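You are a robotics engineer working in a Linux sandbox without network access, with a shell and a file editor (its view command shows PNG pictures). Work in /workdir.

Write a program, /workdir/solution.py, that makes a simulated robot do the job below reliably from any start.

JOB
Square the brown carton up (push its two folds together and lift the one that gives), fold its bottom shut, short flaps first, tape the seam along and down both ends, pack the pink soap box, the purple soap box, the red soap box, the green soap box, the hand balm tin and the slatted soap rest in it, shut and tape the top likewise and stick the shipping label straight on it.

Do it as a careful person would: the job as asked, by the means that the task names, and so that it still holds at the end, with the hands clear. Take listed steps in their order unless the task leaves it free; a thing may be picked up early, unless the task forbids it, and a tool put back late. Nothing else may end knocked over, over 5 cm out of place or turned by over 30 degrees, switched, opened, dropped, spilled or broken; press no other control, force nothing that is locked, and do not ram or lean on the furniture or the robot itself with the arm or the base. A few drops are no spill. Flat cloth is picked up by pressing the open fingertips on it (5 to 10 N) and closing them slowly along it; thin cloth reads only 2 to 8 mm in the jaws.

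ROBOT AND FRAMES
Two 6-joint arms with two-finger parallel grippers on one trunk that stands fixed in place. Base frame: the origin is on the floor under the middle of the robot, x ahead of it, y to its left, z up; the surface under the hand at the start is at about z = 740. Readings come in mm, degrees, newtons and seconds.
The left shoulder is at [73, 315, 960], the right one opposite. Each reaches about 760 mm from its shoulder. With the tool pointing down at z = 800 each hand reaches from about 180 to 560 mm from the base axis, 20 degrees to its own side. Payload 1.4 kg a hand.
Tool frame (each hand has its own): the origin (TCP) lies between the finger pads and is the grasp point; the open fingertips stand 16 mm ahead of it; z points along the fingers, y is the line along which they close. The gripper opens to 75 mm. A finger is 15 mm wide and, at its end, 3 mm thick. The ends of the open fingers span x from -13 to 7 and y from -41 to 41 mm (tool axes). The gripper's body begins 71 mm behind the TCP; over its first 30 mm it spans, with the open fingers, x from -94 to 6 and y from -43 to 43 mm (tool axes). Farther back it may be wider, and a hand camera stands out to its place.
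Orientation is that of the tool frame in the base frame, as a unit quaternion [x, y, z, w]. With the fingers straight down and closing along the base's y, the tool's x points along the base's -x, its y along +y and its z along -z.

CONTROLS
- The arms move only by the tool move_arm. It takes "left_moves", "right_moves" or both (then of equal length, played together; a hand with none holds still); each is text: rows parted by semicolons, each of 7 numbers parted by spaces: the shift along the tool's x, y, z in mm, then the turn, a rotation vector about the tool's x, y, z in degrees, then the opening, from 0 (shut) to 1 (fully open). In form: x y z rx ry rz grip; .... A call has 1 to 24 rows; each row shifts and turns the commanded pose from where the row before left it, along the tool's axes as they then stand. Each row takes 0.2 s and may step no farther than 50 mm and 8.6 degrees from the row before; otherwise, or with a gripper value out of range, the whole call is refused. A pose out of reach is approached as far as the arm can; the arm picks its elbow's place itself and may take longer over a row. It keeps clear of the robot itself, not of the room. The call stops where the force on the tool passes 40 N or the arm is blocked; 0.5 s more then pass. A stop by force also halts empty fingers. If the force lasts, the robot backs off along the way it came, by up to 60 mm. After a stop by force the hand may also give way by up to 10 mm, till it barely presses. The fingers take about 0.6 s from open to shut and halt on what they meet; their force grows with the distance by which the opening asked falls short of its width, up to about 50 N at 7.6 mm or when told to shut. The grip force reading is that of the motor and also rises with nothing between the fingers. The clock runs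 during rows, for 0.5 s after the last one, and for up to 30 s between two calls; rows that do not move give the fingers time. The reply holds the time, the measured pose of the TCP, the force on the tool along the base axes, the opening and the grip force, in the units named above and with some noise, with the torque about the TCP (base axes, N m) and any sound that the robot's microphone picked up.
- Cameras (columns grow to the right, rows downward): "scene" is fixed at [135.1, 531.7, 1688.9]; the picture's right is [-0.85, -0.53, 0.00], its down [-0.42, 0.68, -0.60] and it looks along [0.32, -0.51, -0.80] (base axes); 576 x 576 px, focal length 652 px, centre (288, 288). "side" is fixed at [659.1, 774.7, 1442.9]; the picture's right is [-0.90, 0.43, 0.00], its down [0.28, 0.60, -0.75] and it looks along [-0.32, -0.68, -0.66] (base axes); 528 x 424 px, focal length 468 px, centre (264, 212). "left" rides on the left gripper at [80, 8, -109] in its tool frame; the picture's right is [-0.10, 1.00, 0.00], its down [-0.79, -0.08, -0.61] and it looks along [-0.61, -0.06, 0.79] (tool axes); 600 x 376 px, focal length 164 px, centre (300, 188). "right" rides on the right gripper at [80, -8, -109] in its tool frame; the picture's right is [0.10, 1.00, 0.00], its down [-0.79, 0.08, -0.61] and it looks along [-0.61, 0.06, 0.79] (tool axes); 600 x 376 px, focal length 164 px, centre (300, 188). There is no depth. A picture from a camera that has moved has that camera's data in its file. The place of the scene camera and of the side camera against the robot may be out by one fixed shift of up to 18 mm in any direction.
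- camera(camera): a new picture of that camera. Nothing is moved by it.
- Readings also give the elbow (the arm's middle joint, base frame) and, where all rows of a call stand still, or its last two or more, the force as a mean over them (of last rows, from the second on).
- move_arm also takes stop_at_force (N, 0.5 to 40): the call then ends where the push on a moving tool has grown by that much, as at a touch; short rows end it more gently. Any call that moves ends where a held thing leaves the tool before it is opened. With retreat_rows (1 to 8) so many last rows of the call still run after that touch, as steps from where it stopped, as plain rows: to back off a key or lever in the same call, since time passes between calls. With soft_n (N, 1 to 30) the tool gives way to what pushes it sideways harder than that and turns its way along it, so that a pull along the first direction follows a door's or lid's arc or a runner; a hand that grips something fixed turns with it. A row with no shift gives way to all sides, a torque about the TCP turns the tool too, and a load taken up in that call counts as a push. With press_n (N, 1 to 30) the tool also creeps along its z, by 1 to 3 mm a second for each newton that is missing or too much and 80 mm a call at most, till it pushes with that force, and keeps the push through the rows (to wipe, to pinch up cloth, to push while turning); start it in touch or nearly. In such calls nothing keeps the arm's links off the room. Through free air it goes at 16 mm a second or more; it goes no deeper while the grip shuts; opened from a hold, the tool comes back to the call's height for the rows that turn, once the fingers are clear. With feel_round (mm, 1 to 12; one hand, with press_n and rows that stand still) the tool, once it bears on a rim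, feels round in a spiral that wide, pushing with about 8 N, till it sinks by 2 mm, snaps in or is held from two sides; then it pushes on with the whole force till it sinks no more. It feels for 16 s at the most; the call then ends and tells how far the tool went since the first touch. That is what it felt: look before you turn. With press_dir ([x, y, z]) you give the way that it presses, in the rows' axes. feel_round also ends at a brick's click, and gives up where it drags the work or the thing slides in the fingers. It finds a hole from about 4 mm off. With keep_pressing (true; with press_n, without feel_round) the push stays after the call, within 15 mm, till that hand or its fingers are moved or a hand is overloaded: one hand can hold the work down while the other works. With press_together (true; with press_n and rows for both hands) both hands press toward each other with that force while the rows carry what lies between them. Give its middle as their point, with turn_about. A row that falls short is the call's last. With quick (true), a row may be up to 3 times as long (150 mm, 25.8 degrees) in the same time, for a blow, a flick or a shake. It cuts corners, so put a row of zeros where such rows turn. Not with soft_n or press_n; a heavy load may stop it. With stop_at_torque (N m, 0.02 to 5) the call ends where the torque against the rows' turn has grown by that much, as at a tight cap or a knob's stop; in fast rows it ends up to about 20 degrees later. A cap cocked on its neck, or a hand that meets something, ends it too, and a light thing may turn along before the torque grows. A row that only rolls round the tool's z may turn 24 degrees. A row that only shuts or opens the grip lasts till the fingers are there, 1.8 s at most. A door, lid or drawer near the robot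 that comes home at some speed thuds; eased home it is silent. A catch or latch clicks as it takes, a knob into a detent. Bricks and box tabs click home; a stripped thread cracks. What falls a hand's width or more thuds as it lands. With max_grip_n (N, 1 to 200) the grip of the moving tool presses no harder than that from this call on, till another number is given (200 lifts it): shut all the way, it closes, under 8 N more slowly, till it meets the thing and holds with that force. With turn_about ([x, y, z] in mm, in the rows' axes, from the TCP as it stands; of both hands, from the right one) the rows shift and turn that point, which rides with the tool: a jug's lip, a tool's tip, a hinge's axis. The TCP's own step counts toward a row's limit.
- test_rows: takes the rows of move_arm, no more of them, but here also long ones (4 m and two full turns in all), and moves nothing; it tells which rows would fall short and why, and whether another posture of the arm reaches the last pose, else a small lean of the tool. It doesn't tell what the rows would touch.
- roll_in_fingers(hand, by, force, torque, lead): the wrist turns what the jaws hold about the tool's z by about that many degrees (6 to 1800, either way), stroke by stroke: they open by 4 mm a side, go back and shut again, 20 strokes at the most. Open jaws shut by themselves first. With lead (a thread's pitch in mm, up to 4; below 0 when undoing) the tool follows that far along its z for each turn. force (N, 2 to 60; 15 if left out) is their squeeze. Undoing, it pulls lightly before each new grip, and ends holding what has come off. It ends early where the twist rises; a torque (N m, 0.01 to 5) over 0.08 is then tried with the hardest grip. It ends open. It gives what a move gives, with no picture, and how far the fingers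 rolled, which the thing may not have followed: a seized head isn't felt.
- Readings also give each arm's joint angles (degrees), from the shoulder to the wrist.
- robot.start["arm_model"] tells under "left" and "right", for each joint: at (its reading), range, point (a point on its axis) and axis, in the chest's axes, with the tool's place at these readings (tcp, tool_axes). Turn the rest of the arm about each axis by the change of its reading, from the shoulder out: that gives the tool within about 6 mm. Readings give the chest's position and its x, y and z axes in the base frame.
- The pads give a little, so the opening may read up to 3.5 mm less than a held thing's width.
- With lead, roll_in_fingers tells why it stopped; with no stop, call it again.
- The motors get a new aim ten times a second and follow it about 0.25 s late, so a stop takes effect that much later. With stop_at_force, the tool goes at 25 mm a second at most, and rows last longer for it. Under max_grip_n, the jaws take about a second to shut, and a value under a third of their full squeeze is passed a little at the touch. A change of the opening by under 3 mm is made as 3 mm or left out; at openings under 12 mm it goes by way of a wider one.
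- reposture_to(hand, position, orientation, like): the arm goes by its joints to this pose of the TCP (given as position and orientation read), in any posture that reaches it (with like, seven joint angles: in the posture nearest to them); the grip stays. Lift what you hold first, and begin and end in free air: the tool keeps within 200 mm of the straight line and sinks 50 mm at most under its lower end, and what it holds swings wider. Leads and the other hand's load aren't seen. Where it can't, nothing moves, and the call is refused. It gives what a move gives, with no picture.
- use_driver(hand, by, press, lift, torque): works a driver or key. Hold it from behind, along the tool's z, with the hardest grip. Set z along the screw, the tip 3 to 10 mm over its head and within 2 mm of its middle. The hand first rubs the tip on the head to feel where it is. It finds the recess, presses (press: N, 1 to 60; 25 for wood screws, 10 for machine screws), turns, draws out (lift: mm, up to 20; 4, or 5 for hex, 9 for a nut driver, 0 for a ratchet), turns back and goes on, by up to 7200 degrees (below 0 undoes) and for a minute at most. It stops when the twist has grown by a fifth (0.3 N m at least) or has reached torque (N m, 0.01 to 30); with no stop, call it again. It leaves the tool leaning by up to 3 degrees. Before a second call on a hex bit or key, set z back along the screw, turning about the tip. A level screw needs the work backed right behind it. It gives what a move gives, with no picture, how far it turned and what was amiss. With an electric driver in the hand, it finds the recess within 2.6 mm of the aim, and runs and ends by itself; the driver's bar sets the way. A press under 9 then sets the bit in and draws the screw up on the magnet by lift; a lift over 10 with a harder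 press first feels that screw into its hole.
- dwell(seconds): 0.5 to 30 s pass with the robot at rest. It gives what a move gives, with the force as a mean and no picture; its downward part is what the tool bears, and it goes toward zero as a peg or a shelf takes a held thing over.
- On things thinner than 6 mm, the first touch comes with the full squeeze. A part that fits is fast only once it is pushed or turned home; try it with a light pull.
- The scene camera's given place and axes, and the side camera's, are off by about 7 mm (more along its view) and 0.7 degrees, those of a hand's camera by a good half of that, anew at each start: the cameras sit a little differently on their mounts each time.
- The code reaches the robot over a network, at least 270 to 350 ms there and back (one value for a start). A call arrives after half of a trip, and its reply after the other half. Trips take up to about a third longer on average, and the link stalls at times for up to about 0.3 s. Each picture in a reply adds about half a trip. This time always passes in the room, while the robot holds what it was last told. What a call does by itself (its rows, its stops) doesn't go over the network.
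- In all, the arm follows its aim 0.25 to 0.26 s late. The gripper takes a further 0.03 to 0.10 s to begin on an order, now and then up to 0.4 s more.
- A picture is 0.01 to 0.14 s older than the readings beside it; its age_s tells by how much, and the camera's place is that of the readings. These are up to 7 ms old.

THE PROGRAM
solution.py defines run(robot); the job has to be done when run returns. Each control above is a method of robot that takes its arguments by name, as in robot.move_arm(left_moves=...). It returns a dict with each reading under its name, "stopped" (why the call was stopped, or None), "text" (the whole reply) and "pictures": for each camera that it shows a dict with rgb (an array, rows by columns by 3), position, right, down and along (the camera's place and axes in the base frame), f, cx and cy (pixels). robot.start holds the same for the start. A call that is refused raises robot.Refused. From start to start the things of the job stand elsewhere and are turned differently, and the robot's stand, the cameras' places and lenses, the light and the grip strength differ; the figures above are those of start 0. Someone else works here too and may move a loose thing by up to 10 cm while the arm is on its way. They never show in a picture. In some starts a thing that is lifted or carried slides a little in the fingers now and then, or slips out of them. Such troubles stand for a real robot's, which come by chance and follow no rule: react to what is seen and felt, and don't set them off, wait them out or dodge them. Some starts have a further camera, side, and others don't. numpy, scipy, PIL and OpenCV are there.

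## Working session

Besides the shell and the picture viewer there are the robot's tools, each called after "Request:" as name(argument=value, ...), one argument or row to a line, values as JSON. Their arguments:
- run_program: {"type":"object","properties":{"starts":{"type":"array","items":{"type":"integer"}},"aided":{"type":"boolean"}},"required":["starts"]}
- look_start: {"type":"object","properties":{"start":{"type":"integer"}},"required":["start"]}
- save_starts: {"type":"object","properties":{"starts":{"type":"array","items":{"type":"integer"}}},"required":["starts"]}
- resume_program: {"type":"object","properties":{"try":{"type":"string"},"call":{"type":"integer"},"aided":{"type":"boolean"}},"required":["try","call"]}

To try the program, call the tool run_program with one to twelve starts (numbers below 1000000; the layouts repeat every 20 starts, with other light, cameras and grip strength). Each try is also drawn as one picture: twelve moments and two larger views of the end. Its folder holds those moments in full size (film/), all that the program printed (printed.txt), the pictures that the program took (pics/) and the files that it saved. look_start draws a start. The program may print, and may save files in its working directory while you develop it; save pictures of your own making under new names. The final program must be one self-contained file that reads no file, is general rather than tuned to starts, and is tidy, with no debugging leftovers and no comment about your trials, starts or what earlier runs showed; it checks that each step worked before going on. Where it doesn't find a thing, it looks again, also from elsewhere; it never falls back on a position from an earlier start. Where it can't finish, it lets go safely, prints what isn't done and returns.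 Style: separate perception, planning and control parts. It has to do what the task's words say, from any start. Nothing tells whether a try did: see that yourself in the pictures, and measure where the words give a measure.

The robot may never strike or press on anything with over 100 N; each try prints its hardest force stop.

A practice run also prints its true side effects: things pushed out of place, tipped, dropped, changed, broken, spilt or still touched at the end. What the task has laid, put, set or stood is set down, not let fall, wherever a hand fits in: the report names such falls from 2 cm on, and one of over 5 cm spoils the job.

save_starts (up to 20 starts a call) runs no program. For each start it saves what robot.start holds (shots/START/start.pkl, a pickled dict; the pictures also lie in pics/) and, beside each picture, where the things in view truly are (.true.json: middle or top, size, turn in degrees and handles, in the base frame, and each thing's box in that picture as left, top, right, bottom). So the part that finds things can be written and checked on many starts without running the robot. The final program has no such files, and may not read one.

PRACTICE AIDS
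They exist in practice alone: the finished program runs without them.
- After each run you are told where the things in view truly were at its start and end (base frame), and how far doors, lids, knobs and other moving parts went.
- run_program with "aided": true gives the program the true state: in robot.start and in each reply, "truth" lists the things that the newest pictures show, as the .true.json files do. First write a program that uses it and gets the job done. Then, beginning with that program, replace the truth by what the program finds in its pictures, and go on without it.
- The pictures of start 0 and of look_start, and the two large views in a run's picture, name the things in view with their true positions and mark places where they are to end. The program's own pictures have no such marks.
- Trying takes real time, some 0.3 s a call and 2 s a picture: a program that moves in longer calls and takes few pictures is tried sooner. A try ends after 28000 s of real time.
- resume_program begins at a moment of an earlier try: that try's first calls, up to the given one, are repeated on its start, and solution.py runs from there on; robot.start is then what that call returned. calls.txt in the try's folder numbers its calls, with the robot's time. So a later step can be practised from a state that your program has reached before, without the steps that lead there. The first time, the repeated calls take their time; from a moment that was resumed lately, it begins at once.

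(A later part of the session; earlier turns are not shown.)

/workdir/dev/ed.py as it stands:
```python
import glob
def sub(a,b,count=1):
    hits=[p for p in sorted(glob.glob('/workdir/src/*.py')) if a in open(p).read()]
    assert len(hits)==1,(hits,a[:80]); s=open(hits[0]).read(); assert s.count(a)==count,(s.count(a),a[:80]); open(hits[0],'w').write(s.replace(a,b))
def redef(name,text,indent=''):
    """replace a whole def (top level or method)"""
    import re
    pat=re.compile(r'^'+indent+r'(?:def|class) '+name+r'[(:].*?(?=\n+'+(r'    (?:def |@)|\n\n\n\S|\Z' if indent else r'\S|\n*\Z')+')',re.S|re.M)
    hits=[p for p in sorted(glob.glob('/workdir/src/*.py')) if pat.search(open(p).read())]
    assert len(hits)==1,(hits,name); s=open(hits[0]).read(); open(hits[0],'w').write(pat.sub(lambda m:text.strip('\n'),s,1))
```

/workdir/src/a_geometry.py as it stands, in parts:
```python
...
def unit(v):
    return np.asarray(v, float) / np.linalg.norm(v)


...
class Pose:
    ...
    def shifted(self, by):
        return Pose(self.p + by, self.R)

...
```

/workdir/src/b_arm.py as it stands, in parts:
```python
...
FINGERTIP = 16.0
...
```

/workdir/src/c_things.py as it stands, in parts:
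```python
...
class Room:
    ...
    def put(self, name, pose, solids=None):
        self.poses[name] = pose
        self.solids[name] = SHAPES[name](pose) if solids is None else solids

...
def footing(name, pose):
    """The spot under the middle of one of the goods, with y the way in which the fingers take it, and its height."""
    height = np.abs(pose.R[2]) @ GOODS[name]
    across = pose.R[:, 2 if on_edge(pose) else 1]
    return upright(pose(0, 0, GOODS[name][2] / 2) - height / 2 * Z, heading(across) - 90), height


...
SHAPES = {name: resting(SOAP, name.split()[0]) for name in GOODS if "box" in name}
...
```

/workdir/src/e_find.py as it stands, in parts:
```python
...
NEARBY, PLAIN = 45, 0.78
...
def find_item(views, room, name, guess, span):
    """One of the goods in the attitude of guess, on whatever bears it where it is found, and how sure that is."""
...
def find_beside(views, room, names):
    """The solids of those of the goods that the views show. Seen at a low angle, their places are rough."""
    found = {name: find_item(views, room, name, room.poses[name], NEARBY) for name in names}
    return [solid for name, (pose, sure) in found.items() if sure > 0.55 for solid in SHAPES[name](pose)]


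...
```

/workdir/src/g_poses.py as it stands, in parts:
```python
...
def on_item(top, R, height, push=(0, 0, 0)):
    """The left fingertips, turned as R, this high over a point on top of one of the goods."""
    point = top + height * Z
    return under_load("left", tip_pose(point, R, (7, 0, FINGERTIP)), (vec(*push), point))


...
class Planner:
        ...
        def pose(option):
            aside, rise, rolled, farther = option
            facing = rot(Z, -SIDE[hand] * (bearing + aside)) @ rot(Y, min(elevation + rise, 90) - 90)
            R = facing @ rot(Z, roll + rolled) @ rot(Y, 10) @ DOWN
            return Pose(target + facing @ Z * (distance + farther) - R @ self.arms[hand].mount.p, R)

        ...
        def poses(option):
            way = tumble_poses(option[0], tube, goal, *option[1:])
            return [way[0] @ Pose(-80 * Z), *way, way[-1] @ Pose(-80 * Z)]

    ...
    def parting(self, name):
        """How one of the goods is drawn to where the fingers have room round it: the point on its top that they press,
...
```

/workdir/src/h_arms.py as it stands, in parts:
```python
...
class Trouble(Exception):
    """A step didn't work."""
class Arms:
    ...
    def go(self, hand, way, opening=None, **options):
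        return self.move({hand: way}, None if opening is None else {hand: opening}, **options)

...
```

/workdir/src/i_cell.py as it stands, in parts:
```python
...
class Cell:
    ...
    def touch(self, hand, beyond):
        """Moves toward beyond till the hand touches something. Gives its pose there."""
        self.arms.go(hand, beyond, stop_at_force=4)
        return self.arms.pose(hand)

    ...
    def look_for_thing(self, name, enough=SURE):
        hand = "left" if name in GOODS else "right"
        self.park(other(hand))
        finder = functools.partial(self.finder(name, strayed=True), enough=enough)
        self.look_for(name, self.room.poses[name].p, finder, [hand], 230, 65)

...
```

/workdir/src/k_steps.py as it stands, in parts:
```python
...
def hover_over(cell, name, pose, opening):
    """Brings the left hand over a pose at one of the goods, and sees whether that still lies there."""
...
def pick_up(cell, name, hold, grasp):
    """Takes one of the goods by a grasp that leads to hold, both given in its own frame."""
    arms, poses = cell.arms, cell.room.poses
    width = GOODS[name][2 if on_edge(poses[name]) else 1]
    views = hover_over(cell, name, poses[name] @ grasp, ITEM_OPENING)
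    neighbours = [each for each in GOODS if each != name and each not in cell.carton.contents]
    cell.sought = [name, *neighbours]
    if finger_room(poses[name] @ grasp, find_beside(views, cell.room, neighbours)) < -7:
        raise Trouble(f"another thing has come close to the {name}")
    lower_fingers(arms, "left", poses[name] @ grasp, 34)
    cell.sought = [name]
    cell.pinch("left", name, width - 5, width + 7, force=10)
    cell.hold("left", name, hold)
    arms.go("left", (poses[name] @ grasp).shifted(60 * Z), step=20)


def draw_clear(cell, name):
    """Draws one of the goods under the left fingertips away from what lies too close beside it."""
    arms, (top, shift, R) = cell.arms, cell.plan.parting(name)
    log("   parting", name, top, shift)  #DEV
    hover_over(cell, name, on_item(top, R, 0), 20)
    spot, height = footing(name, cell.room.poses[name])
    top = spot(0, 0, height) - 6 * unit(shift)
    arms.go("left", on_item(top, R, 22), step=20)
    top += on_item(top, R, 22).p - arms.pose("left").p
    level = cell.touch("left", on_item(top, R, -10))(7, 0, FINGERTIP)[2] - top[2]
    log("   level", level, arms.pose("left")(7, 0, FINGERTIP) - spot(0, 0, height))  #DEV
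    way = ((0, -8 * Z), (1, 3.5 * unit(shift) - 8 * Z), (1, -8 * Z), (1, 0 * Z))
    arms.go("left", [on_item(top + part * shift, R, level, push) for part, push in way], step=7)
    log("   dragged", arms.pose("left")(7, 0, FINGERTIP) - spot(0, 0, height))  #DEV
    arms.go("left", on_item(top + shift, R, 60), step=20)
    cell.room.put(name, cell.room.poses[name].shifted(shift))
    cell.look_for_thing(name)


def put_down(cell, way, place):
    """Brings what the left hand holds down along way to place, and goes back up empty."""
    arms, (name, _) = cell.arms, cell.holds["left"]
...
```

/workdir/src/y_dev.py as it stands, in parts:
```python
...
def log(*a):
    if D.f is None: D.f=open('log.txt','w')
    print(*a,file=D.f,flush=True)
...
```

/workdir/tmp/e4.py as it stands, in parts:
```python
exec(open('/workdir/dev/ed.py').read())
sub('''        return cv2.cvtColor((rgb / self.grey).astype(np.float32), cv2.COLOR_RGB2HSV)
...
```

```bash
cd /workdir; grep -n "def finger_room" -A32 src/g_poses.py; grep -n "def parting" -A45 src/g_poses.py; grep -n "def pick" -A40 src/g_poses.py; grep -n "def on_item" -A12 src/g_poses.py; grep -n "def find_beside" -A25 src/e_find.py; grep -v "standing\|TRUE\|tight" runs/098_start407/log.txt | cut -c1-220 | tail -80
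```

```text
198:def finger_room(grasp, solids):
199-    """How far the open fingers stay from these solids."""
200-    return Solids(solids).gap(placed(grasp, hand_balls(round(ITEM_OPENING))[-22:])) if solids else np.inf
201-
202-
203-def on_item(top, R, height, push=(0, 0, 0)):
204-    """The left fingertips, turned as R, this high over a point on top of one of the goods."""
205-    point = top + height * Z
206-    return under_load("left", tip_pose(point, R, (7, 0, FINGERTIP)), (vec(*push), point))
207-
208-
209-def tipping(name, pose, hold, spot, side):
210-    """The left hand's way that sets a thing held on edge down at spot, tipped so far to one side that it falls flat.
211-    Gives where it will lie, too."""
212-    stood, height = footing(name, pose)
213-    edge, thing = spot(0, side * GOODS[name][2] / 2, 1), spot @ stood.inv() @ pose
214-    tipped = (thing @ hold).turned(spot.R @ rot(X, -48 * side) @ spot.R.T, edge)
215-    way = [(tipped @ Pose(-60 * Z)).shifted(40 * Z), tipped @ Pose(-15 * Z), tipped]
216-    return upright(edge + spot.R @ (0, side * height / 2, -1), spot.yaw + 90 * (height > GOODS[name][1] + 5)), way
217-
218-
219-def in_carton(carton, name, end, floor, above=0.0):
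220-    """The left hand bringing a thing down onto the stack at this end, leaning away from the robot as it rises."""
221-    hold = upright((-3, end * (STACK_AT + STACK_GRIP * ("tin" in name)), floor + above), 90 * end) @ holding(name, 0)[0]
222-    lean = np.interp(floor + above, (0, 40, 70, 195), (7, 3, 3, 20))
223-    return carton.place @ hold.turned(rot(Y, -lean), hold(0, 0, FINGERTIP))
224-
225-
226-def load_balls(name):
227-    """Balls that cover a thing that is carried, in its own frame."""
228-    if name not in GOODS:
229-        return GUN_BALLS if name == "gun" else np.array([(-17, 0, 0, 40), (23, 0, -8, 40)], float)
230-    length, width, height = GOODS[name]
382:    def parting(self, name):
383-        """How one of the goods is drawn to where the fingers have room round it: the point on its top that they press,
384-        its shift, and the tool's turn."""
385-        spot, height = footing(name, self.room.poses[name])
386-        top, but = spot(0, 0, height), (name, "goods board") if spot.p[2] > TABLE + 4 else (name,)
387-
388-        def borne(shift):
389-            return all(self.room.floor_under(spot.p + shift + 15 * way, name) > spot.p[2] - 4 for way in (X, -X, Y, -Y))
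390-
391-        def sweep(option):
392-            return np.vstack([placed(self.room.poses[name].shifted(part * option[0]), load_balls(name))
393-                              for part in (0.6, 0.8, 1)])
394-
395-        shifts = filter(borne, (far * vec(cos(a), sin(a), 0) for far in range(24, 97, 12) for a in range(0, 360, 15)))
396-        (shift, _), _ = self.best(itertools.product(shifts, range(0, 360, 45 if "tin" in name else 180)),
397-                                  lambda o: over_item(spot.shifted(o[0]) @ holding(name, o[1])[0]), but,
398-                                  lambda o: np.linalg.norm(o[0]) / 200, sweep)
399-        turns = [rot(Z, heading(top - arm_base("left")) + aside) @ rot(Y, -lean) @ DOWN
400-                 for lean in (10, 25, 40, -5) for aside in (0, -30, 30, -60, 60)]
401-        R, _ = self.best(turns, lambda R: [("left", on_item(top + part * shift, R, up), 20)
402-                                           for part in (0, 1) for up in (12, 60)], but)
403-        return top, shift, R
404-
405-    def sight_height(self, grasp, point):
406-        """From how high above a grasp the left camera sees round the point, past the robot's own body."""
407-        body = Solids(self.room.solids["robot"])
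408-        for height in range(34, 200, 25):
409-            eye = grasp.shifted(height * Z).apply(self.arms["left"].mount.p)
410-            if body.hits(eye, np.array([point - eye, point - eye - 35 * X])).min() > 1:
411-                break
412-        return height
413-
414-    def stack_height(self, carton, end, but):
415-        """How high over the table the next of the goods will lie at this end of the carton."""
416-        return max(self.room.floor_under(carton.place(x - 3, y + end * STACK_AT, 0), but)
417-                   for x in (-20, 0, 20) for y in (-25, 0, 25)) - TABLE
418-
419-    def tipping_place(self, name, hold):
420-        """A free place on the table to tip over a thing that is held on edge: where it will lie, and the hand's way."""
421-        def tipped(option):
422-            return tipping(name, self.room.poses[name], hold, upright((*option[:2], TABLE), option[2]), option[3])
423-
424-        options = itertools.product(range(300, 541, 40), range(150, 601, 40), range(0, 360, 30), (-1, 1))
425-        option, _ = self.best(options, lambda o: [("left", pose, 50) for pose in tipped(o)[1]], but=(name,),
426-                              sweep=lambda o: placed(tipped(o)[0], load_balls(name) + (0, 0, 0, 20)),
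427-                              cost=lambda o: math.dist(o[:2], (400, 330)) / 600)
368:    def pick(self, name, leans=(PACKING_LEAN,), slants=(0, -7, 7), alongs=(0,)):
369-        """The left hand's hold and grasp on one of the goods where it is, both in its own frame, and their ease."""
370-        pose = self.room.poses[name]
371-        spot, height = footing(name, pose)
372-
373-        def holds(option):
374-            return [spot @ hold for hold in holding(name, *option, height * on_edge(pose))]
375-
376-        turns = range(0, 360, 15) if "tin" in name and not on_edge(pose) else (0, 180)
377-        option, ease = self.best(itertools.product(turns, leans, slants, alongs), lambda o: over_item(holds(o)[1]),
378-                                 but=(name, "goods board"),
379-                                 cost=lambda o: abs(wrap(spot.yaw + o[0] + 10)) / 1000 + abs(o[2]) / 25 + abs(o[3]) / 50)
380-        return *(pose.inv() @ hold for hold in holds(option)), ease
381-
382-    def parting(self, name):
383-        """How one of the goods is drawn to where the fingers have room round it: the point on its top that they press,
384-        its shift, and the tool's turn."""
385-        spot, height = footing(name, self.room.poses[name])
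386-        top, but = spot(0, 0, height), (name, "goods board") if spot.p[2] > TABLE + 4 else (name,)
387-
388-        def borne(shift):
389-            return all(self.room.floor_under(spot.p + shift + 15 * way, name) > spot.p[2] - 4 for way in (X, -X, Y, -Y))
390-
391-        def sweep(option):
392-            return np.vstack([placed(self.room.poses[name].shifted(part * option[0]), load_balls(name))
393-                              for part in (0.6, 0.8, 1)])
394-
395-        shifts = filter(borne, (far * vec(cos(a), sin(a), 0) for far in range(24, 97, 12) for a in range(0, 360, 15)))
396-        (shift, _), _ = self.best(itertools.product(shifts, range(0, 360, 45 if "tin" in name else 180)),
397-                                  lambda o: over_item(spot.shifted(o[0]) @ holding(name, o[1])[0]), but,
398-                                  lambda o: np.linalg.norm(o[0]) / 200, sweep)
399-        turns = [rot(Z, heading(top - arm_base("left")) + aside) @ rot(Y, -lean) @ DOWN
400-                 for lean in (10, 25, 40, -5) for aside in (0, -30, 30, -60, 60)]
401-        R, _ = self.best(turns, lambda R: [("left", on_item(top + part * shift, R, up), 20)
402-                                           for part in (0, 1) for up in (12, 60)], but)
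403-        return top, shift, R
404-
405-    def sight_height(self, grasp, point):
406-        """From how high above a grasp the left camera sees round the point, past the robot's own body."""
407-        body = Solids(self.room.solids["robot"])
408-        for height in range(34, 200, 25):
203:def on_item(top, R, height, push=(0, 0, 0)):
204-    """The left fingertips, turned as R, this high over a point on top of one of the goods."""
205-    point = top + height * Z
206-    return under_load("left", tip_pose(point, R, (7, 0, FINGERTIP)), (vec(*push), point))
207-
208-
209-def tipping(name, pose, hold, spot, side):
210-    """The left hand's way that sets a thing held on edge down at spot, tipped so far to one side that it falls flat.
211-    Gives where it will lie, too."""
212-    stood, height = footing(name, pose)
213-    edge, thing = spot(0, side * GOODS[name][2] / 2, 1), spot @ stood.inv() @ pose
214-    tipped = (thing @ hold).turned(spot.R @ rot(X, -48 * side) @ spot.R.T, edge)
215-    way = [(tipped @ Pose(-60 * Z)).shifted(40 * Z), tipped @ Pose(-15 * Z), tipped]
142:def find_beside(views, room, names):
143-    """The solids of those of the goods that the views show. Seen at a low angle, their places are rough."""
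144-    found = {name: find_item(views, room, name, room.poses[name], NEARBY) for name in names}
145-    return [solid for name, (pose, sure) in found.items() if sure > 0.55 for solid in SHAPES[name](pose)]
146-
147-
148-def map_bench(views, arms, room):
149-    """Finds the arms' errors and the things on the bench. Tells how sure the least sure finding is."""
150-    others = room.without("table")
151-    guess = search(views[:1], lying_carton, upright((370, 50, TABLE), 0), 160, range(-20, 21, 4), 8)[0]
152-    fitted, poses, _ = calibrate(arms, views[:1], {"carton": guess}, others, (24, 16, 10, 6))
153-    fitted, poses, fit = calibrate(fitted, views, poses, others, (24, 16, 10, 6, 4, 3, 2))
154-    arms.update(fitted)
155-    room.put("carton", poses["carton"])
156-    right_end = upright((470, -440, TABLE + BOARD + FEEDER_HEIGHT), 0)
157-    sure = [fit.share, find_thing(views, room, "feeder", right_end, 200, range(-24, 25, 6), 6)]
158-    beside = upright((*room.poses["feeder"].p[:2], TABLE), room.poses["feeder"].yaw)
159-    sure += [find_thing(views, room, "gun", beside @ Pose((-120, 130, BOARD + GUN_HALF)), 130, range(-18, 19, 3)),
160-             find_thing(views, room, "tool board", beside @ Pose((-35, 62, 0)), 60, range(-6, 7, 3)),
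161-             find_thing(views, room, "goods board", upright((420, 350, TABLE), 0), 190, range(-90, 90, 3), 6)]
162-    room.solids["goods"] = resting((315, 155, SOAP[2]), None)(room.poses["goods board"].shifted(Z * BOARD))
163-    room.solids["sheets"] = find_sheets(views, room.without("table"))
164-    room.solids["wall"] = wall_solids(room.poses["tool board"])
165-    return sure
166-
167-
== 13 pack the pink soap box [285] t=607.4 real 0
   CROWD purple soap box (262,241,10.1) [-4.9 27.5  0. ]
   parting purple soap box [262.  241.5 782. ] [-4.9 27.5  0. ]
   purple soap box (262,242,10.1) z11 up1 sure 1.00 err [-1.7  0.1  0.1] z26
   level -1.7154037808755902 [ 1.2 -5.8 -2.1]
   dragged [ 0.2 11.7 -1.5]
   purple soap box (261,257,9.7) z11 up1 sure 1.00 err [-2.  -1.2 -0.3] z26
   CROWDED, moved by [-1.  15.3  0. ]
   pick pink soap box -2.66
   pink soap box (251,331,12.0) z11 up1 sure 0.70 err [ 0.6  0.1 -0. ] z26
   pick pink soap box 1.00
   pink soap box (299,449,-60.4) z0 up1 sure 1.00 err [-2.9 -1.1 -0.4] z15
   pink soap box (359,-19,59.6) z8 up1 sure 0.72 err [-2.2 -1.4 -0.4] z23
== 14 pack the purple soap box [324] t=682.7 real 96
   pick purple soap box -2.39
   purple soap box (260,257,9.4) z11 up1 sure 1.00 err [-3.  -0.8 -0.6] z26
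   pick purple soap box 1.00
   purple soap box (299,449,-60.3) z0 up1 sure 1.00 err [-2.5 -1.4 -0.3] z15
   purple soap box (405,58,60.0) z8 up1 sure 1.00 err [-1.1 -2.4 -0. ] z23
== 15 pack the red soap box [355] t=743.9 real 170
   CROWD green soap box (374,259,6.0) [-3.6 33.8  0. ]
   parting green soap box [374.  259.3 782. ] [-3.6 33.8  0. ]
   green soap box (374,259,5.9) z11 up1 sure 1.00 err [-2.4 -0.7 -0.1] z26
   level -0.5080984575520233 [ 0.4 -5.9 -2.1]
   dragged [-0.8 22.8 -2. ]
   green soap box (373,283,5.9) z11 up1 sure 0.80 err [-1.3  0.1 -0.1] z26
   CROWDED, moved by [-1.3 23.8  0. ]
   pick red soap box 0.73
   red soap box (359,347,7.8) z11 up1 sure 0.95 err [-3.3 -0.5 -0.2] z26
   red soap box (356,-26,60.2) z39 up1 sure 1.00 err [-1.8 -1.5 -0.8] z54
== 16 pack the green soap box [383] t=801.2 real 241
   pick green soap box 1.00
   green soap box (372,280,5.7) z11 up1 sure 1.00 err [-3.  -1.7 -0.3] z26
!! [388] Trouble('the green soap box has been moved') ['step:2544', 'pack:2531', 'take_for_packing:2507', 'pick_up:2443', 'hover_over:2436']
   pick green soap box 1.00
   green soap box (372,281,5.7) z11 up1 sure 0.99 err [-2.9 -1.2 -0.3] z26
   green soap box (406,56,60.7) z39 up1 sure 0.92 err [-1.1 -1.8 -0.3] z54
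== 17 pack the hand balm tin [415] t=868.8 real 322
   CROWD slatted soap rest (488,277,9.3) [-6.  36.5  0. ]
   parting slatted soap rest [488.1 277.4 770. ] [-6.  36.5  0. ]
   slatted soap rest (488,277,8.9) z11 up1 sure 0.96 err [-1.9 -1.  -0.1] z20
   level -8.283284252661815 [  1.4  -5.  -10.2]
   dragged [ -7.1  30.7 -11.8]
   slatted soap rest (431,268,7.4) z11 up1 sure 0.82 err [ -0.2 -11.4   0.4] z20
   CROWDED, moved by [-57.3  -9.8   0. ]
   pick hand balm tin 1.00
   hand balm tin (457,365,8.9) z11 up1 sure 0.95 err [-3.1 -1.3 -0.1] z23
   hand balm tin (354,-34,60.2) z70 up1 sure 1.00 err [ -2.   -2.9 -14.8] z81
== 18 pack the slatted soap rest [442] t=923.6 real 389
   pick slatted soap rest 1.00
   slatted soap rest (429,279,7.4) z11 up1 sure 0.93 err [-2.3  0.3  0.4] z20
!! [447] Trouble('the slatted soap rest has been moved') ['step:2544', 'pack:2531', 'take_for_packing:2507', 'pick_up:2443', 'hover_over:2436']
   pick slatted soap rest 1.00
   slatted soap rest (428,280,7.4) z11 up1 sure 1.00 err [-2.6  0.7  0.4] z20
   slatted soap rest (407,59,60.1) z70 up1 sure 0.92 err [-1.4 -2.5  0.1] z79
== END [473] t=985.1 real 459
```

```bash
cd /workdir; cat src/h_arms.py src/i_cell.py src/m_run.py
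```

```text
# --------------------------------------------------------------------------------------
# Control: the arms
# --------------------------------------------------------------------------------------
class Trouble(Exception):
    """A step didn't work."""


class Arms:
    """Moves the hands through true poses in the base frame and keeps their readings."""

    def __init__(self, robot):
        self.robot = robot
        self.reading = robot.start
        self.heard = []
        self.told = {hand: self.read_pose(hand) for hand in HANDS}
        self.opening = {hand: min(self.width(hand), FULL_OPENING) for hand in HANDS}
        self.model = {hand: Arm(hand, self.told[hand].inv() @ camera_pose(robot.start["pictures"][hand]))
                      for hand in HANDS}

    def read_pose(self, hand):
        turn = Rotation.from_quat(self.reading[hand + "_orientation"])
        return Pose(self.reading[hand + "_position"], turn.as_matrix())

    def pose(self, hand):
        return self.model[hand].true(self.read_pose(hand))

    def aim(self, hand):
        return self.model[hand].true(self.told[hand])

    def tip(self, hand):
        return self.pose(hand)(0, 0, FINGERTIP)

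    def force(self, hand):
        return vec(*self.reading[hand + "_ft_force"])

    def width(self, hand):
        return self.reading[hand + "_gripper_width"]

    def balls(self, hand):
        return arm_balls(hand, self.pose(hand), self.width(hand))

    def move(self, ways, openings=None, step=40.0, turn=8.0, **options):
        """Leads each hand through its pose or list of poses, in time with the other.
        False if it ended early at a touch that the options asked for."""
        ways = {hand: [self.model[hand].to_read(pose) for pose in ([way] if isinstance(way, Pose) else way)]
                for hand, way in ways.items()}
        self.opening.update(openings or {})
        rows = {hand: [] for hand in ways}
        last = dict(self.told)
        for goals in zip(*ways.values()):
            legs = [(hand, last[hand], goal) for hand, goal in zip(ways, goals)]
            count = max(max(np.linalg.norm(b.p - a.p) / step, np.linalg.norm(rotvec(a.R.T @ b.R)) / turn)
                        for _, a, b in legs)
            count = max(1, math.ceil(count - 1e-6))
            for hand, a, b in legs:
                rows[hand] += [a.toward(b, (i + 1) / count) for i in range(count)]
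                last[hand] = b
        for first in range(0, len(next(iter(rows.values()))), 24):
            moves = {hand + "_moves": self._rows(hand, rows[hand][first:first + 24]) for hand in ways}
            self._take(self.robot.move_arm(**moves, **options))
            if self.reading["stopped"]:
                if "stop_at_force" in options:
                    self.resync(*ways)
                    return False
                self.resync(*HANDS)
                raise Trouble(f"a move ended early ({self.reading['stopped']})")
            for hand in ways:
                if f"{hand} hand out of reach" in self.reading["text"]:
                    meant = self.told[hand]
                    self.resync(hand)
                    if apart(meant, self.told[hand]) > 35:
                        raise Trouble(f"the {hand} hand can't reach that far")
        return True

    def go(self, hand, way, opening=None, **options):
        return self.move({hand: way}, None if opening is None else {hand: opening}, **options)

    def approach(self, hand, near, goal, **options):
        """Goes to goal by way of near, making up for as much as the soft arm misses near by."""
        self.go(hand, near, **options)
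        self.go(hand, goal.shifted(near.p - self.pose(hand).p), **options)

    def grip(self, hand, opening, **options):
        self.opening[hand] = opening
        self._take(self.robot.move_arm(**{hand + "_moves": self._rows(hand, [self.told[hand]])}, **options))
        return self.width(hand)

    def dwell(self, seconds):
        self._take(self.robot.dwell(seconds=seconds))

    def resync(self, *hands):
        """Takes where the hands are for what they were told: true after a stop and in free air."""
        for hand in hands:
            self.told[hand] = self.read_pose(hand)

    def take_for_aim(self, hand, pose):
        self.told[hand] = self.model[hand].to_read(pose)

    def picture(self, hand):
        return self.robot.camera(camera=hand)["pictures"][hand]

    def _take(self, reading):
        self.reading = reading
        for line in reading["text"].splitlines():
            if line.startswith("heard:"):
                self.heard += [sound.strip() for sound in line[6:].split(",")]

    def _rows(self, hand, poses):
        rows = []
        for pose in poses:
            leg = self.told[hand].inv() @ pose
            numbers = (*leg.p, *rotvec(leg.R), self.opening[hand] / FULL_OPENING)
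            rows.append(" ".join(f"{number:.4f}" for number in numbers))
            self.told[hand] = pose
        return ";".join(rows)


# --------------------------------------------------------------------------------------
# Control: moving and looking
# --------------------------------------------------------------------------------------
SURE, LIKELY, POSSIBLE = 0.55, 0.45, 0.3  # how much of an outline agrees with the pictures


def bears_out(pose, sure, expected, enough):
    """Whether a finding is sure, or else is good enough for a thing that lies where it was expected."""
    return sure >= SURE or (sure >= enough and apart(pose, expected) < 10)


class Cell:
    """The robot at its bench, with what it knows of the things there."""

    def __init__(self, robot):
        self.arms, self.room = Arms(robot), Room()
        self.plan = Planner(self.arms.model, self.room)
        self.grey = dict.fromkeys(HANDS)
        self.carton = self.gun_home = None
        self.shear = None  # how far the carton is open, as long as it may be lying
        self.carton_may_be = []  # other attitudes that the present step may leave the carton in
        self.sought = []  # the loose things to look for if the present step goes wrong
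        self.holds = dict.fromkeys(HANDS)  # for each hand: the thing's name, and the tool's pose in its frame
        self.gripped = dict.fromkeys(HANDS, 0.0)  # and how wide the thing was in the fingers

    def load(self, hand):
        """Balls in the tool frame that cover what a hand holds."""
        if not self.holds[hand]:
            return ()
        name, hold = self.holds[hand]
        return placed(hold.inv(), load_balls(name))

    def balls(self, hand):
        return np.vstack([self.arms.balls(hand), placed(self.arms.pose(hand), self.load(hand))])

    def travel(self, hand, goal, opening=None):
        """Takes a hand to goal through free air."""
        arms, held = self.arms, self.load(hand)
        name, hold = self.holds[hand] or (None, None)

        def aim(pose):
            return with_gun(pose @ hold.inv(), hold) if name == "gun" else pose

        way, short = route(arms.model[hand], arms.pose(hand), goal, max(arms.width(hand), opening or 0),
                           self.room.obstacles(), self.balls(other(hand)), held)
        if short: log(f"   route {hand} short {short:.0f}")  #DEV
        log_tight(self, hand, goal, opening, held)  #DEV
        if short > 20:
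            raise Trouble(f"no free way for the {hand} hand")
        pace = {"step": 32, "turn": 6.5} if len(held) else {"step": 48, "turn": 8.5}
        arms.go(hand, [aim(pose) for pose in way], opening, **pace)
        if apart(arms.pose(hand), goal, 100) > 14:
            log(f"   astray {hand} {apart(arms.pose(hand), goal, 100):.0f}")  #DEV
            arms.take_for_aim(hand, aim(arms.pose(hand)))
            arms.go(hand, aim(goal))

    def park(self, *hands):
        for hand in hands:
            if apart(self.arms.pose(hand), parked(hand)) > 20:
                self.travel(hand, parked(hand))

    def view(self, hand):
        arms = self.arms
        in_the_way = np.vstack([arms.balls(other(hand)), placed(arms.pose(hand), self.load(hand))])
        view = View(arms.picture(hand), arms.model[hand], arms.width(hand), in_the_way, self.grey[hand])
        self.grey[hand] = view.grey
        keep_view(view)  #DEV
        return view

    def look(self, target, hands=HANDS, distance=340.0, elevation=50.0, bearing=45.0):
        for hand in hands:
            self.travel(hand, self.plan.look_pose(hand, target, distance, elevation, self.balls(other(hand)), bearing), 0)
        return [self.view(hand) for hand in hands]

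    def look_for(self, what, target, finder, hands=HANDS, distance=340.0, elevation=50.0):
        """Looks till finder(views, span) is sure: first near the target, then farther round and from elsewhere."""
        for span, farther, higher, bearing in ((NEARBY, 0, 0, 45), (135, 30, 20, 20), (180, 70, -10, 70)):
            views = self.look(target, hands, distance + farther, elevation + higher, bearing)
            if finder(views, span) or finder(views, span + 90):
                return views
        raise Trouble(f"the {what} can't be found")

    def confirm(self, name, finder, hands):
        """Looks from where the hands are whether a thing still stands where it was seen."""
        before, views = self.room.poses[name], [self.view(hand) for hand in hands]
        if not (finder(views, NEARBY, LIKELY) or finder(views, 135) or finder(views, NEARBY, POSSIBLE)):
            raise Trouble(f"the {name} isn't where it was")
        if apart(self.room.poses[name], before) > 18:
            self.sought = []
            raise Trouble(f"the {name} has been moved")
        return views

    def touch(self, hand, beyond):
        """Moves toward beyond till the hand touches something. Gives its pose there."""
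        self.arms.go(hand, beyond, stop_at_force=4)
        return self.arms.pose(hand)

    def pinch(self, hand, what, least, most, force=200):
        width = self.arms.grip(hand, 0, max_grip_n=force)
        if not least <= width <= most:
            raise Trouble(f"the {what} isn't in the fingers")
        return width

    def finder(self, name, strayed=False):
        """The finder for a thing of fixed shape. It keeps what it is sure of."""
        def note(views, span, enough=SURE):
            guess = self.room.poses[name]
            if name in GOODS:
                pose, sure = (find_strayed if strayed else find_item)(views, self.room, name, guess, span)
            else:
                pose, sure = (find_gun if name == "gun" else find_level)(views, self.room, name, guess, span)
            log(f"   {name} {fp(pose)} z{pose.p[2]-TABLE:.0f} up{pose.R[2,2]:.0f} sure {sure:.2f}", true_error(name, pose))  #DEV
            found = bears_out(pose, sure, guess, enough)
            if found and (strayed or sure >= SURE):
                self.room.put(name, pose)
            return found

        return note

    def look_for_thing(self, name, enough=SURE):
        hand = "left" if name in GOODS else "right"
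        self.park(other(hand))
        finder = functools.partial(self.finder(name, strayed=True), enough=enough)
        self.look_for(name, self.room.poses[name].p, finder, [hand], 230, 65)

    def hold(self, hand, name, hold):
        self.holds[hand], self.gripped[hand] = (name, hold), self.arms.width(hand)
        self.room.remove(name)

    def has_lost(self, hand):
        """Whether what a hand held has slipped out of it."""
        told = f"({hand} hand): the held thing left the tool" in (self.arms.reading["stopped"] or "")
        return bool(self.holds[hand]) and (told or self.arms.width(hand) < self.gripped[hand] - 6)

    def release(self, hand, opening, place):
        """Opens the fingers on what they hold, which then lies at place."""
        name, _ = self.holds[hand]
        self.arms.grip(hand, opening)
        self.holds[hand] = None
        self.room.put(name, place)

    def note_carton(self, views, span, enough=SURE, standing=(), shears=()):
        """Keeps what fits best: one of the standing cartons, or the lying one opened to about one of the angles."""
        before, others, found = self.room.poses["carton"], self.room.without("table", "carton"), []
        for guess in standing:
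            carton, sure = find_standing(views, guess, span, others)
            log(f"   standing {type(guess).__name__[6:]} {fp(carton.place)} flaps {np.round(carton.flaps)} sh {carton.shear:.1f} sure {sure:.2f}")  #DEV
            found.append((sure, carton.place, functools.partial(self.set_standing, carton)))
        if shears:
            place, shear, sure = find_lying(views, before, shears, span, others)
            log(f"   lying {fp(place)} shear {shear:.0f} sure {sure:.2f}")  #DEV
            found.append((sure, place, functools.partial(self.set_lying, place, shear)))
        sure, place, keep = max(found, key=lambda result: result[0])
        if sure >= SURE:
            keep()
        truth(self, None)  #DEV
        return bears_out(place, sure, before, enough)

    def note_lying(self, views, span, enough=SURE):
        return self.note_carton(views, span, enough, shears=(self.shear,))

    def set_lying(self, place, shear):
        self.carton, self.shear = None, shear
        self.room.put("carton", place, lying_carton(place, shear))

    def note_standing(self, views, span, enough=SURE):
        return self.note_carton(views, span, enough, standing=[self.carton])

    def set_standing(self, carton):
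        self.carton = carton
        self.room.put("carton", carton.place, carton.solids())
        for name, place in carton.contents.items():
            self.room.put(name, carton.place @ place)

    def look_at_carton(self, *or_else):
        """Looks at the standing carton, which is as it was last set, or else like one of the others."""
        finder = functools.partial(self.note_carton, standing=[self.carton, *or_else])
        return self.look_for("carton", self.carton.place(0, 0, self.carton.middle + 30), finder)

    def look_at_flaps(self):
        self.look_at_carton()
        return self.carton.flaps


# --------------------------------------------------------------------------------------
# Control: getting over troubles, and the job as a whole
# --------------------------------------------------------------------------------------
STEPS = [survey, square_up, stand_up, overbend_short_flaps, fold_over_short_flaps, turn_to_tape, fold_long_flaps,
         fetch_gun, tape_seam, turn_on_end, turn_top_up, move_to_fold, find_goods, *map(packing, GOODS),
         hold_and_fold_over, turn_to_tape, fold_long_flaps, tape_seam, return_gun, turn_to_label, stick_label]
TRIES = 7


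def back_off(cell, hand):
    """Opens an empty hand, or one on the carton, and draws it back."""
    arms = cell.arms
    if apart(arms.pose(hand), parked(hand)) > 20 and cell.room.obstacles().gap(arms.balls(hand)) < 45:
        arms.grip(hand, max(arms.width(hand), 25))
        with contextlib.suppress(Trouble):
            arms.go(hand, (arms.pose(hand) @ Pose(-65 * Z)).shifted(25 * Z), step=20)


def note_loss(cell, hand):
    """Expects what has slipped out of a hand to lie under the last stretch of its way."""
    name, hold = cell.holds[hand]
    taken, lost = cell.room.poses[name], cell.arms.pose(hand) @ hold.inv()
    print(f"The {name} slipped out of the fingers.")
    cell.release(hand, 30, taken.shifted((lost.p - taken.p) * (0.6, 0.6, 0)))
    if name == "label":
        cell.room.remove(name)


def free_hands(cell):
    """Takes the hands away from the work, and sets down what they hold, save the label.
    The gun goes first, while the left hand may still hold the carton against the pull of the tape."""
    for hand in [hand for hand in HANDS if cell.has_lost(hand)]:
        note_loss(cell, hand)
    if cell.holds["right"] and cell.holds["right"][0] == "gun":
        lay_gun(cell, cell.room.poses["gun"])
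    for hand in HANDS:
        if not cell.holds[hand]:
            back_off(cell, hand)
    if cell.holds["left"]:
        cell.arms.go("left", cell.arms.pose("left").shifted(40 * Z), step=20)
        set_aside(cell)
    cell.park(*HANDS)


def clear_up(cell):
    """Leaves the bench in order when the job can't be finished."""
    free_hands(cell)
    if cell.holds["right"]:
        back = cell.room.poses["feeder"].shifted(5 * Z) @ cell.holds["right"][1]
        cell.travel("right", back.shifted(70 * Z))
        cell.arms.go("right", back, step=10)
        cell.release("right", 20, cell.room.poses["feeder"])
        cell.arms.go("right", back @ Pose(-60 * Z), step=10)
    if cell.gun_home:
        return_gun(cell)
    cell.park("right")


def find_carton_anew(cell):
    """Finds the carton in whatever state a failed step has left it."""
    def note(views, span):
        guesses = cell.carton.variants() if cell.carton else []
        return cell.note_carton(views, span, standing=guesses + cell.carton_may_be,
                                shears=(FLAT_SHEAR, 20, 40, 65, 88) if cell.shear else ())

    cell.look_for("carton", cell.room.poses["carton"](0, 0, 80), note, distance=380)


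def do(cell, step):
    """Does a step. Where it goes wrong, frees the hands, finds the things anew and tries again."""
    cell.carton_may_be, cell.sought = [], []
    for attempt in range(TRIES):
        try:
            if attempt:
                free_hands(cell)
                for name in cell.sought:
                    cell.look_for_thing(name)
                if step is not survey:
                    find_carton_anew(cell)
            step(cell)
            return True
        except Exception as trouble:
            print(f"{title(step)}: {trouble}")
            log_trouble(cell, trouble)  #DEV
    return False


def title(step):
    return step.__name__.replace("_", " ")


def run(robot):
    cell, undone = Cell(robot), []
    for step in STEPS:
        if undone not in ([], [return_gun]) or not do(cell, step):
            undone.append(step)
    if undone:
            clear_up(cell)
        print("Not done:", ", ".join(map(title, undone)))
    else:
        print("The carton is packed, taped and labelled.")
```

```bash
cd /workdir; grep -n "^NEARBY\|^ITEM_OPENING" src/*; grep -n "^GOODS" -A4 src/*; sed -n 60,146p src/e_find.py; grep -n "def hand_balls" -B1 -A22 src/b_arm.py; cat dev/neigh.py | head -50
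```

```text
src/e_find.py:5:NEARBY, PLAIN = 45, 0.78
src/c_things.py:207:GOODS = {"pink soap box": SOAP, "purple soap box": SOAP, "red soap box": SOAP, "green soap box": SOAP,
src/c_things.py-208-         "hand balm tin": TIN, "slatted soap rest": REST}
src/c_things.py-209-
src/c_things.py-210-
src/c_things.py-211-def attitudes(name):
        pose, numbers, share = fitted(start, numbers)
        found.append((pose, numbers, min(share, 2.5 * contrast)))
    return max(found, key=lambda result: result[2])


def find_sheets(views, others):
    """The sheets of paper that lean at the back of the bench, as one slab for each strip of the table."""
    xs, slabs = np.arange(480, 800, 4.0), []
    for middle in range(-420, 421, 70):
        spots = np.array([(x, middle + y, TABLE) for x in xs for y in (-24, -8, 8, 24)])
        shades = []
        for view in views:
            pixels = view.project(spots)
            seen = view.shows(pixels) & (view.depth(spots) > 50)
            for near in (0 * X, -25 * X, 25 * Y, -25 * Y):
                seen &= Solids(others).hits(view.camera.p, spots + near - view.camera.p).min(axis=0) > 1
            shades.append(np.ma.array(view.colours(pixels[:, None])[:, 0, 2], mask=~seen).reshape(len(xs), -1))
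        shades = np.ma.hstack(shades)
        rises = shades[4:] - shades[:-4]
        rise = np.ma.median(rises, axis=1).filled(0) * (rises.count(axis=1) >= 10)
        if rise.max() > 0.12:
            foot = xs[np.argmax(rise > max(0.12, 0.5 * rise.max())) + 2]
            slabs.append(Solid(Pose((foot, middle, TABLE), rot(Y, SHEET_LEAN)) @ Pose((50, 0, 160)), (100, 180, 320)))
    return slabs


def find_thing(views, room, name, guess, span, turns, step=4.0):
    """Finds a thing of known shape, puts it into the room, and tells how sure that is (0 to 1)."""
    pose, _, sure = find(nearest_views(views, guess.p, 4), SHAPES[name], guess, span, turns,
                         room.without("table", name), step)
    room.put(name, pose)
    return sure


def find_level(views, room, name, guess, span):
    """A thing that lies as high as guess, and how sure that is."""
    turns = range(-span // 3, span // 3 + 1, 5)
    pose, _, sure = find(views, SHAPES[name], guess, span, turns, room.without("table", name))
    return pose, sure


def find_gun(views, room, name, guess, span):
    """The gun on its board or on the bare table, and how sure that is."""
    found = []
    for floor in (TABLE + BOARD, TABLE):
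        found.append(find_level(views, room, name, upright((*guess.p[:2], floor + GUN_HALF), guess.yaw), span))
        if found[0][1] > 0.6:
            break
    return max(found, key=lambda result: result[1] + 0.08 * (result is found[0]))


def find_item(views, room, name, guess, span):
    """One of the goods in the attitude of guess, on whatever bears it where it is found, and how sure that is."""
    def round_about(start, span):
        turns = [0] if "tin" in name and not on_edge(guess) else range(-min(span // 2, 90), min(span // 2, 90) + 1, 6)
        spot, _, sure = max((find(views, lambda spot: shape(spot @ attitude), start, span, turns, others, taken=taken)
                             for shape in guises(name)), key=lambda result: result[2])
        return spot, sure

    start, _ = footing(name, guess)
    attitude, others = start.inv() @ guess, room.without("table", name)
    taken = [solid for each in GOODS if each != name for solid in room.solids.get(each, ())]
    spot, sure = round_about(start, span)
    if sure < PLAIN and span == NEARBY:
        spot, sure = max((spot, sure), round_about(start, 120), key=lambda result: result[1])
    floor = room.floor_under(spot.p, name)
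    if abs(floor - spot.p[2]) > 4:
        ray = spot.p - views[0].camera.p
        spot, sure = round_about(spot.shifted(ray * (floor - spot.p[2]) / ray[2]), 24)
    if "rest" in name:
        slat_off = [round_about(spot @ Pose(side * SLAT_PITCH * X), 0) for side in (-1, 1)]
        spot, sure = max((spot, sure), *slat_off, key=lambda result: result[1])
    return spot @ attitude, sure - 0.2 * on_edge(guess)  # many an edge looks like a thin outline


def find_strayed(views, room, name, guess, span):
    """One of the goods that may have fallen, however it has come to rest, and how sure that is."""
    spot, _ = footing(name, guess)
    found = [find_item(views, room, name, spot @ attitude, span + 135) for attitude in attitudes(name)]
    return max(found, key=lambda result: result[1])


def find_beside(views, room, names):
    """The solids of those of the goods that the views show. Seen at a low angle, their places are rough."""
    found = {name: find_item(views, room, name, room.poses[name], NEARBY) for name in names}
    return [solid for name, (pose, sure) in found.items() if sure > 0.55 for solid in SHAPES[name](pose)]

118-@functools.cache
119:def hand_balls(opening):
120-    """Balls (x, y, z, radius) in the tool frame that cover a hand; the first three cover its camera."""
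121-    balls = [(82, 0, -112, 20), (45, 0, -109, 9), (15, 0, -109, 9), (-44, 0, -120, 33), (-44, 0, -160, 36)]
122-    balls += [(x, y, -86, 18) for x in (-79, -56, -32, -9) for y in (-28, 0, 28)]
123-    for side in (1, -1):
124-        for x, y, z, r in ((2, 1.5, 13, 3), (-7, 1.5, 13, 3), (1, 3, 0, 6), (-11, 3, 0, 6), (-2, 6, -20, 9),
125-                           (-22, 6, -20, 9), (-5, 11, -44, 13), (-32, 11, -44, 13), (-8, 12, -62, 13),
126-                           (-45, 12, -62, 13), (-82, 10, -64, 12)):
127-            balls.append((x, side * (opening / 2 + y), z, r))
128-    return np.array(balls, float)
129-
130-
131-def placed(pose, balls):
132-    balls = np.reshape(balls, (-1, 4))
133-    return np.c_[pose.apply(balls[:, :3]), balls[:, 3]]
134-
135-
136-def arm_balls(hand, pose, opening):
137-    """Balls in the base frame that cover the hand, the wrist and the forearm."""
138-    _, points, axes = arm_chain(hand, joints_for(hand, pose))
139-    wrist = [(*(points[4] + 54 * axes[4]), 33), (*points[3], 48), (*points[2], 55)]
140-    fore = [(*(points[2] + (points[3] - points[2]) * part), 42) for part in (0.25, 0.5, 0.75)]
141-    return np.vstack([placed(pose, hand_balls(round(opening))), wrist, fore])
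"""the other goods as the close views show them"""
exec(open('/workdir/dev/vw.py').read())
import time
for d in sorted(sum([glob.glob(f'/workdir/runs/{a}_start*') for a in sys.argv[1:]],[])):
    for f in sorted(glob.glob(d+'/v*_l.pkl')):
        c=pickle.load(open(f,'rb'))
        if not c['step'].startswith('pack'): continue
        v=object.__new__(View); v.__dict__.update(thaw(c['view'])); st=thaw(c['state'])['cell']; room=st['room']; name=c['step'][9:]
        if st['holds']['left'] or st['carton'].holds(name,room.poses[name]) or np.linalg.norm((v.tool.p-room.poses[name].p)[:2])>(60 if v.opening>60 else 250): continue
        o=[]; t=time.time()
        for n in GOODS:
            if n!=name and n not in st['carton'].contents:
                p,s=find_item([v],room,n,room.poses[n],NEARBY); m=np.linalg.norm(p.p-room.poses[n].p)
                if s>.5 and m>7: o.append(f"{n.split()[0]} s{s:.2f} moved {m:.0f} {fp(p)} from {fp(room.poses[n])} dist {np.linalg.norm(p.p-room.poses[name].p):.0f}")
        print(d[-12:],f[-11:-6],name.split()[0],f'op{v.opening:.0f} {time.time()-t:.1f}s',*o,flush=True)
```

```bash
cd /workdir; python3 - <<'E'
exec(open('/workdir/dev/ed.py').read())
redef('find_beside','''def find_beside(views, room, names):
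    """The solids of those of the goods that the views show away from their places. Seen so low, that is rough."""
    found = {name: find_item(views, room, name, room.poses[name], NEARBY) for name in names}
    return [solid for name, (pose, sure) in found.items()
            if sure > 0.55 and math.dist(pose.p, room.poses[name].p) > 10 for solid in SHAPES[name](pose)]
''')
sub("find_beside(views, cell.room, neighbours)) < -7:","find_beside(views, cell.room, neighbours)) < -1:")
sub('''    way = ((0, -8 * Z), (1, 3.5 * unit(shift) - 8 * Z), (1, -8 * Z), (1, 0 * Z))
    arms.go("left", [on_item(top + part * shift, R, level, push) for part, push in way], step=7)
''','''    if level < -6.5:
        raise Trouble(f"the {name} isn't under the fingers")
    end = top + shift + TRAIL * unit(shift)
    way = ((top, -8 * Z), (end, 3.5 * unit(shift) - 8 * Z), (end, -8 * Z), (end, 0 * Z))
    arms.go("left", [on_item(point, R, level, push) for point, push in way], step=7)
''')
sub('''    arms.go("left", on_item(top + shift, R, 60), step=20)''','''    arms.go("left", on_item(end, R, 60), step=20)''')
sub('''    top = spot(0, 0, height) - 6 * unit(shift)
''','''    top = spot(0, 0, height) - 6 * unit(shift)
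''')
E
grep -n "^[A-Z_, ]* = " src/g_poses.py src/k_steps.py src/j_steps.py | cut -c1-170; grep -n ITEM_OPENING src/* | head -3
```

```text
src/g_poses.py:4:FINGER_GIVE = 0.25  # mm for each newton by which a fingertip bends away unread
src/g_poses.py:5:SQUEEZE = 28.0
src/g_poses.py:6:PUSH_TIP = vec(-3, 0, FINGERTIP)
src/g_poses.py:12:    OPENING = {"left": 0.0, "right": 50.0}
src/g_poses.py:13:    TIP = {"left": vec(0, 0, FINGERTIP), "right": vec(7, -25, FINGERTIP)}
src/g_poses.py:22:        R = rot(X, 18) @ rot(Y, -np.interp(z, (60, 140), (self.tilt, 10)))
src/g_poses.py:57:    R = rot(Z, -SIDE[hand] * skew) @ rot(X, 90 * SIDE[hand]) @ TOOL_AT_ZERO
src/g_poses.py:74:FINGER_EDGE = np.array([(7, 0, 16)] + [(np.interp(z, (-55, -52, -46, -36, -25, -12, 2, 16),
src/g_poses.py:77:OVERBEND = 160.0  # a short flap bent this far springs back to about level
src/g_poses.py:78:SHORT_OF, LONG_OF = {"left": LEFT, "right": RIGHT}, {"left": FAR, "right": NEAR}
src/g_poses.py:91:        R = rot(X, -SIDE[hand] * np.interp(angle, (25, 80, 100, 160), (18, 38, 38, 15))) @ rot(Z, -SIDE[hand] * 90)
src/g_poses.py:93:        R = rot(Y, -np.interp(angle, (30, 90), (25, 15))) @ rot(Z, 90) @ rot(Y, np.interp(angle, (20, 70), (30, 41)))
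src/g_poses.py:95:        R = rot(Z, 90) @ rot(Y, -np.interp(angle, (25, 90), (20, 50)))
src/g_poses.py:103:    R = rot(Z, -90) @ rot(Y, -ahead) @ rot(X, -SIDE[hand] * lean) @ rot(Z, -SIDE[hand] * 90)
src/g_poses.py:110:    R = carton.place.R @ rot(Y, -12) @ rot(Z, 90) @ rot(Y, lean) @ DOWN
src/g_poses.py:126:    R = carton.place.R @ rot(X, -30) @ rot(Z, -90) @ DOWN
src/g_poses.py:133:    R = carton.place.R @ rot(Y, 35) @ rot(X, -10) @ rot(Z, -90) @ DOWN
src/g_poses.py:138:CARRY_HOLD = Pose((20, 0, -4), DOWN)
src/g_poses.py:139:TAPING_HOLD = Pose((45, 0, -4), rot(Y, -15) @ np.diag([1.0, -1, -1]))
src/g_poses.py:140:GUN_LIFT = 165.0
src/g_poses.py:141:GUN_BALLS = np.array([(-45, 0, 0, 18), (-15, 0, 0, 18), (232, -31, 0, 30), (205, -15, 0, 34), (130, 25, 0, 36)]
src/g_poses.py:157:    R = carton.place.R @ rot(X, -tilt) @ np.c_[-Z, -Y, -X]
src/g_poses.py:163:    R = rot(X, -40) @ rot(Z, 180) if hand == "left" else np.eye(3)
src/g_poses.py:164:    R = R @ rot(Y, 45) @ TOOL_AT_ZERO @ rot(Z, -80 * SIDE[hand])
src/g_poses.py:187:PACKING_LEAN, STACK_AT, STACK_GRIP, ITEM_OPENING = 29.0, 47.0, 8.0, 72.0
src/g_poses.py:237:    R = rot(Y, tilt) @ rot(Z, skew) @ rot(X, 90) @ TOOL_AT_ZERO
src/g_poses.py:248:    R = rot(Z, -60) @ rot(Y, -25) @ DOWN
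src/g_poses.py:296:            R = facing @ rot(Z, roll + rolled) @ rot(Y, 10) @ DOWN
src/g_poses.py:401:        R, _ = self.best(turns, lambda R: [("left", on_item(top + part * shift, R, up), 20)
src/k_steps.py:55:TAIL = 43.0  # how far the tape goes down each end
src/g_poses.py:187:PACKING_LEAN, STACK_AT, STACK_GRIP, ITEM_OPENING = 29.0, 47.0, 8.0, 72.0
src/g_poses.py:200:    return Solids(solids).gap(placed(grasp, hand_balls(round(ITEM_OPENING))[-22:])) if solids else np.inf
src/g_poses.py:469:    return [("left", grasp.shifted(up * Z), ITEM_OPENING) for up in (0, 60)]
```

```bash
cd /workdir; python3 - <<'E'
exec(open('/workdir/dev/ed.py').read())
redef('draw_clear','''def draw_clear(cell, name):
    """Draws one of the goods under the left fingertips away from what lies too close beside it."""
    arms, (top, shift, R) = cell.arms, cell.plan.parting(name)
    log("   parting", name, top, shift)  #DEV
    hover_over(cell, name, on_item(top, R, 0), 20)
    spot, height = footing(name, cell.room.poses[name])
    top = spot(0, 0, height) - 6 * unit(shift)
    arms.go("left", on_item(top, R, 22), step=20)
    top += on_item(top, R, 22).p - arms.pose("left").p
    touched = cell.touch("left", on_item(top, R, -10))(7, 0, FINGERTIP)[2]
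    log("   level", touched - top[2], arms.pose("left")(7, 0, FINGERTIP) - spot(0, 0, height))  #DEV
    if touched < spot(0, 0, height - 6.5)[2]:
        raise Trouble(f"the {name} isn't under the fingers")
    end = top + shift + 10 * unit(shift)  # the soft arm trails, and the fingers slide a little
    way = ((top, -8 * Z), (end, 3.5 * unit(shift) - 8 * Z), (end, -8 * Z), (end, 0 * Z))
    arms.go("left", [on_item(point, R, touched - top[2], push) for point, push in way], step=7)
    log("   dragged", arms.pose("left")(7, 0, FINGERTIP) - spot(0, 0, height))  #DEV
    arms.go("left", on_item(end, R, 60), step=20)
    cell.room.put(name, cell.room.poses[name].shifted(shift))
    cell.look_for_thing(name)
''')
E
./rs 97_407 13 "$(cat dev/crowd.txt)
crowd(13,'purple soap box','pink soap box',7,True); crowd(15,'green soap box','red soap box',2,True); crowd(17,'slatted soap rest','hand balm tin',5,True)"
```

```text
097_start407 285
```

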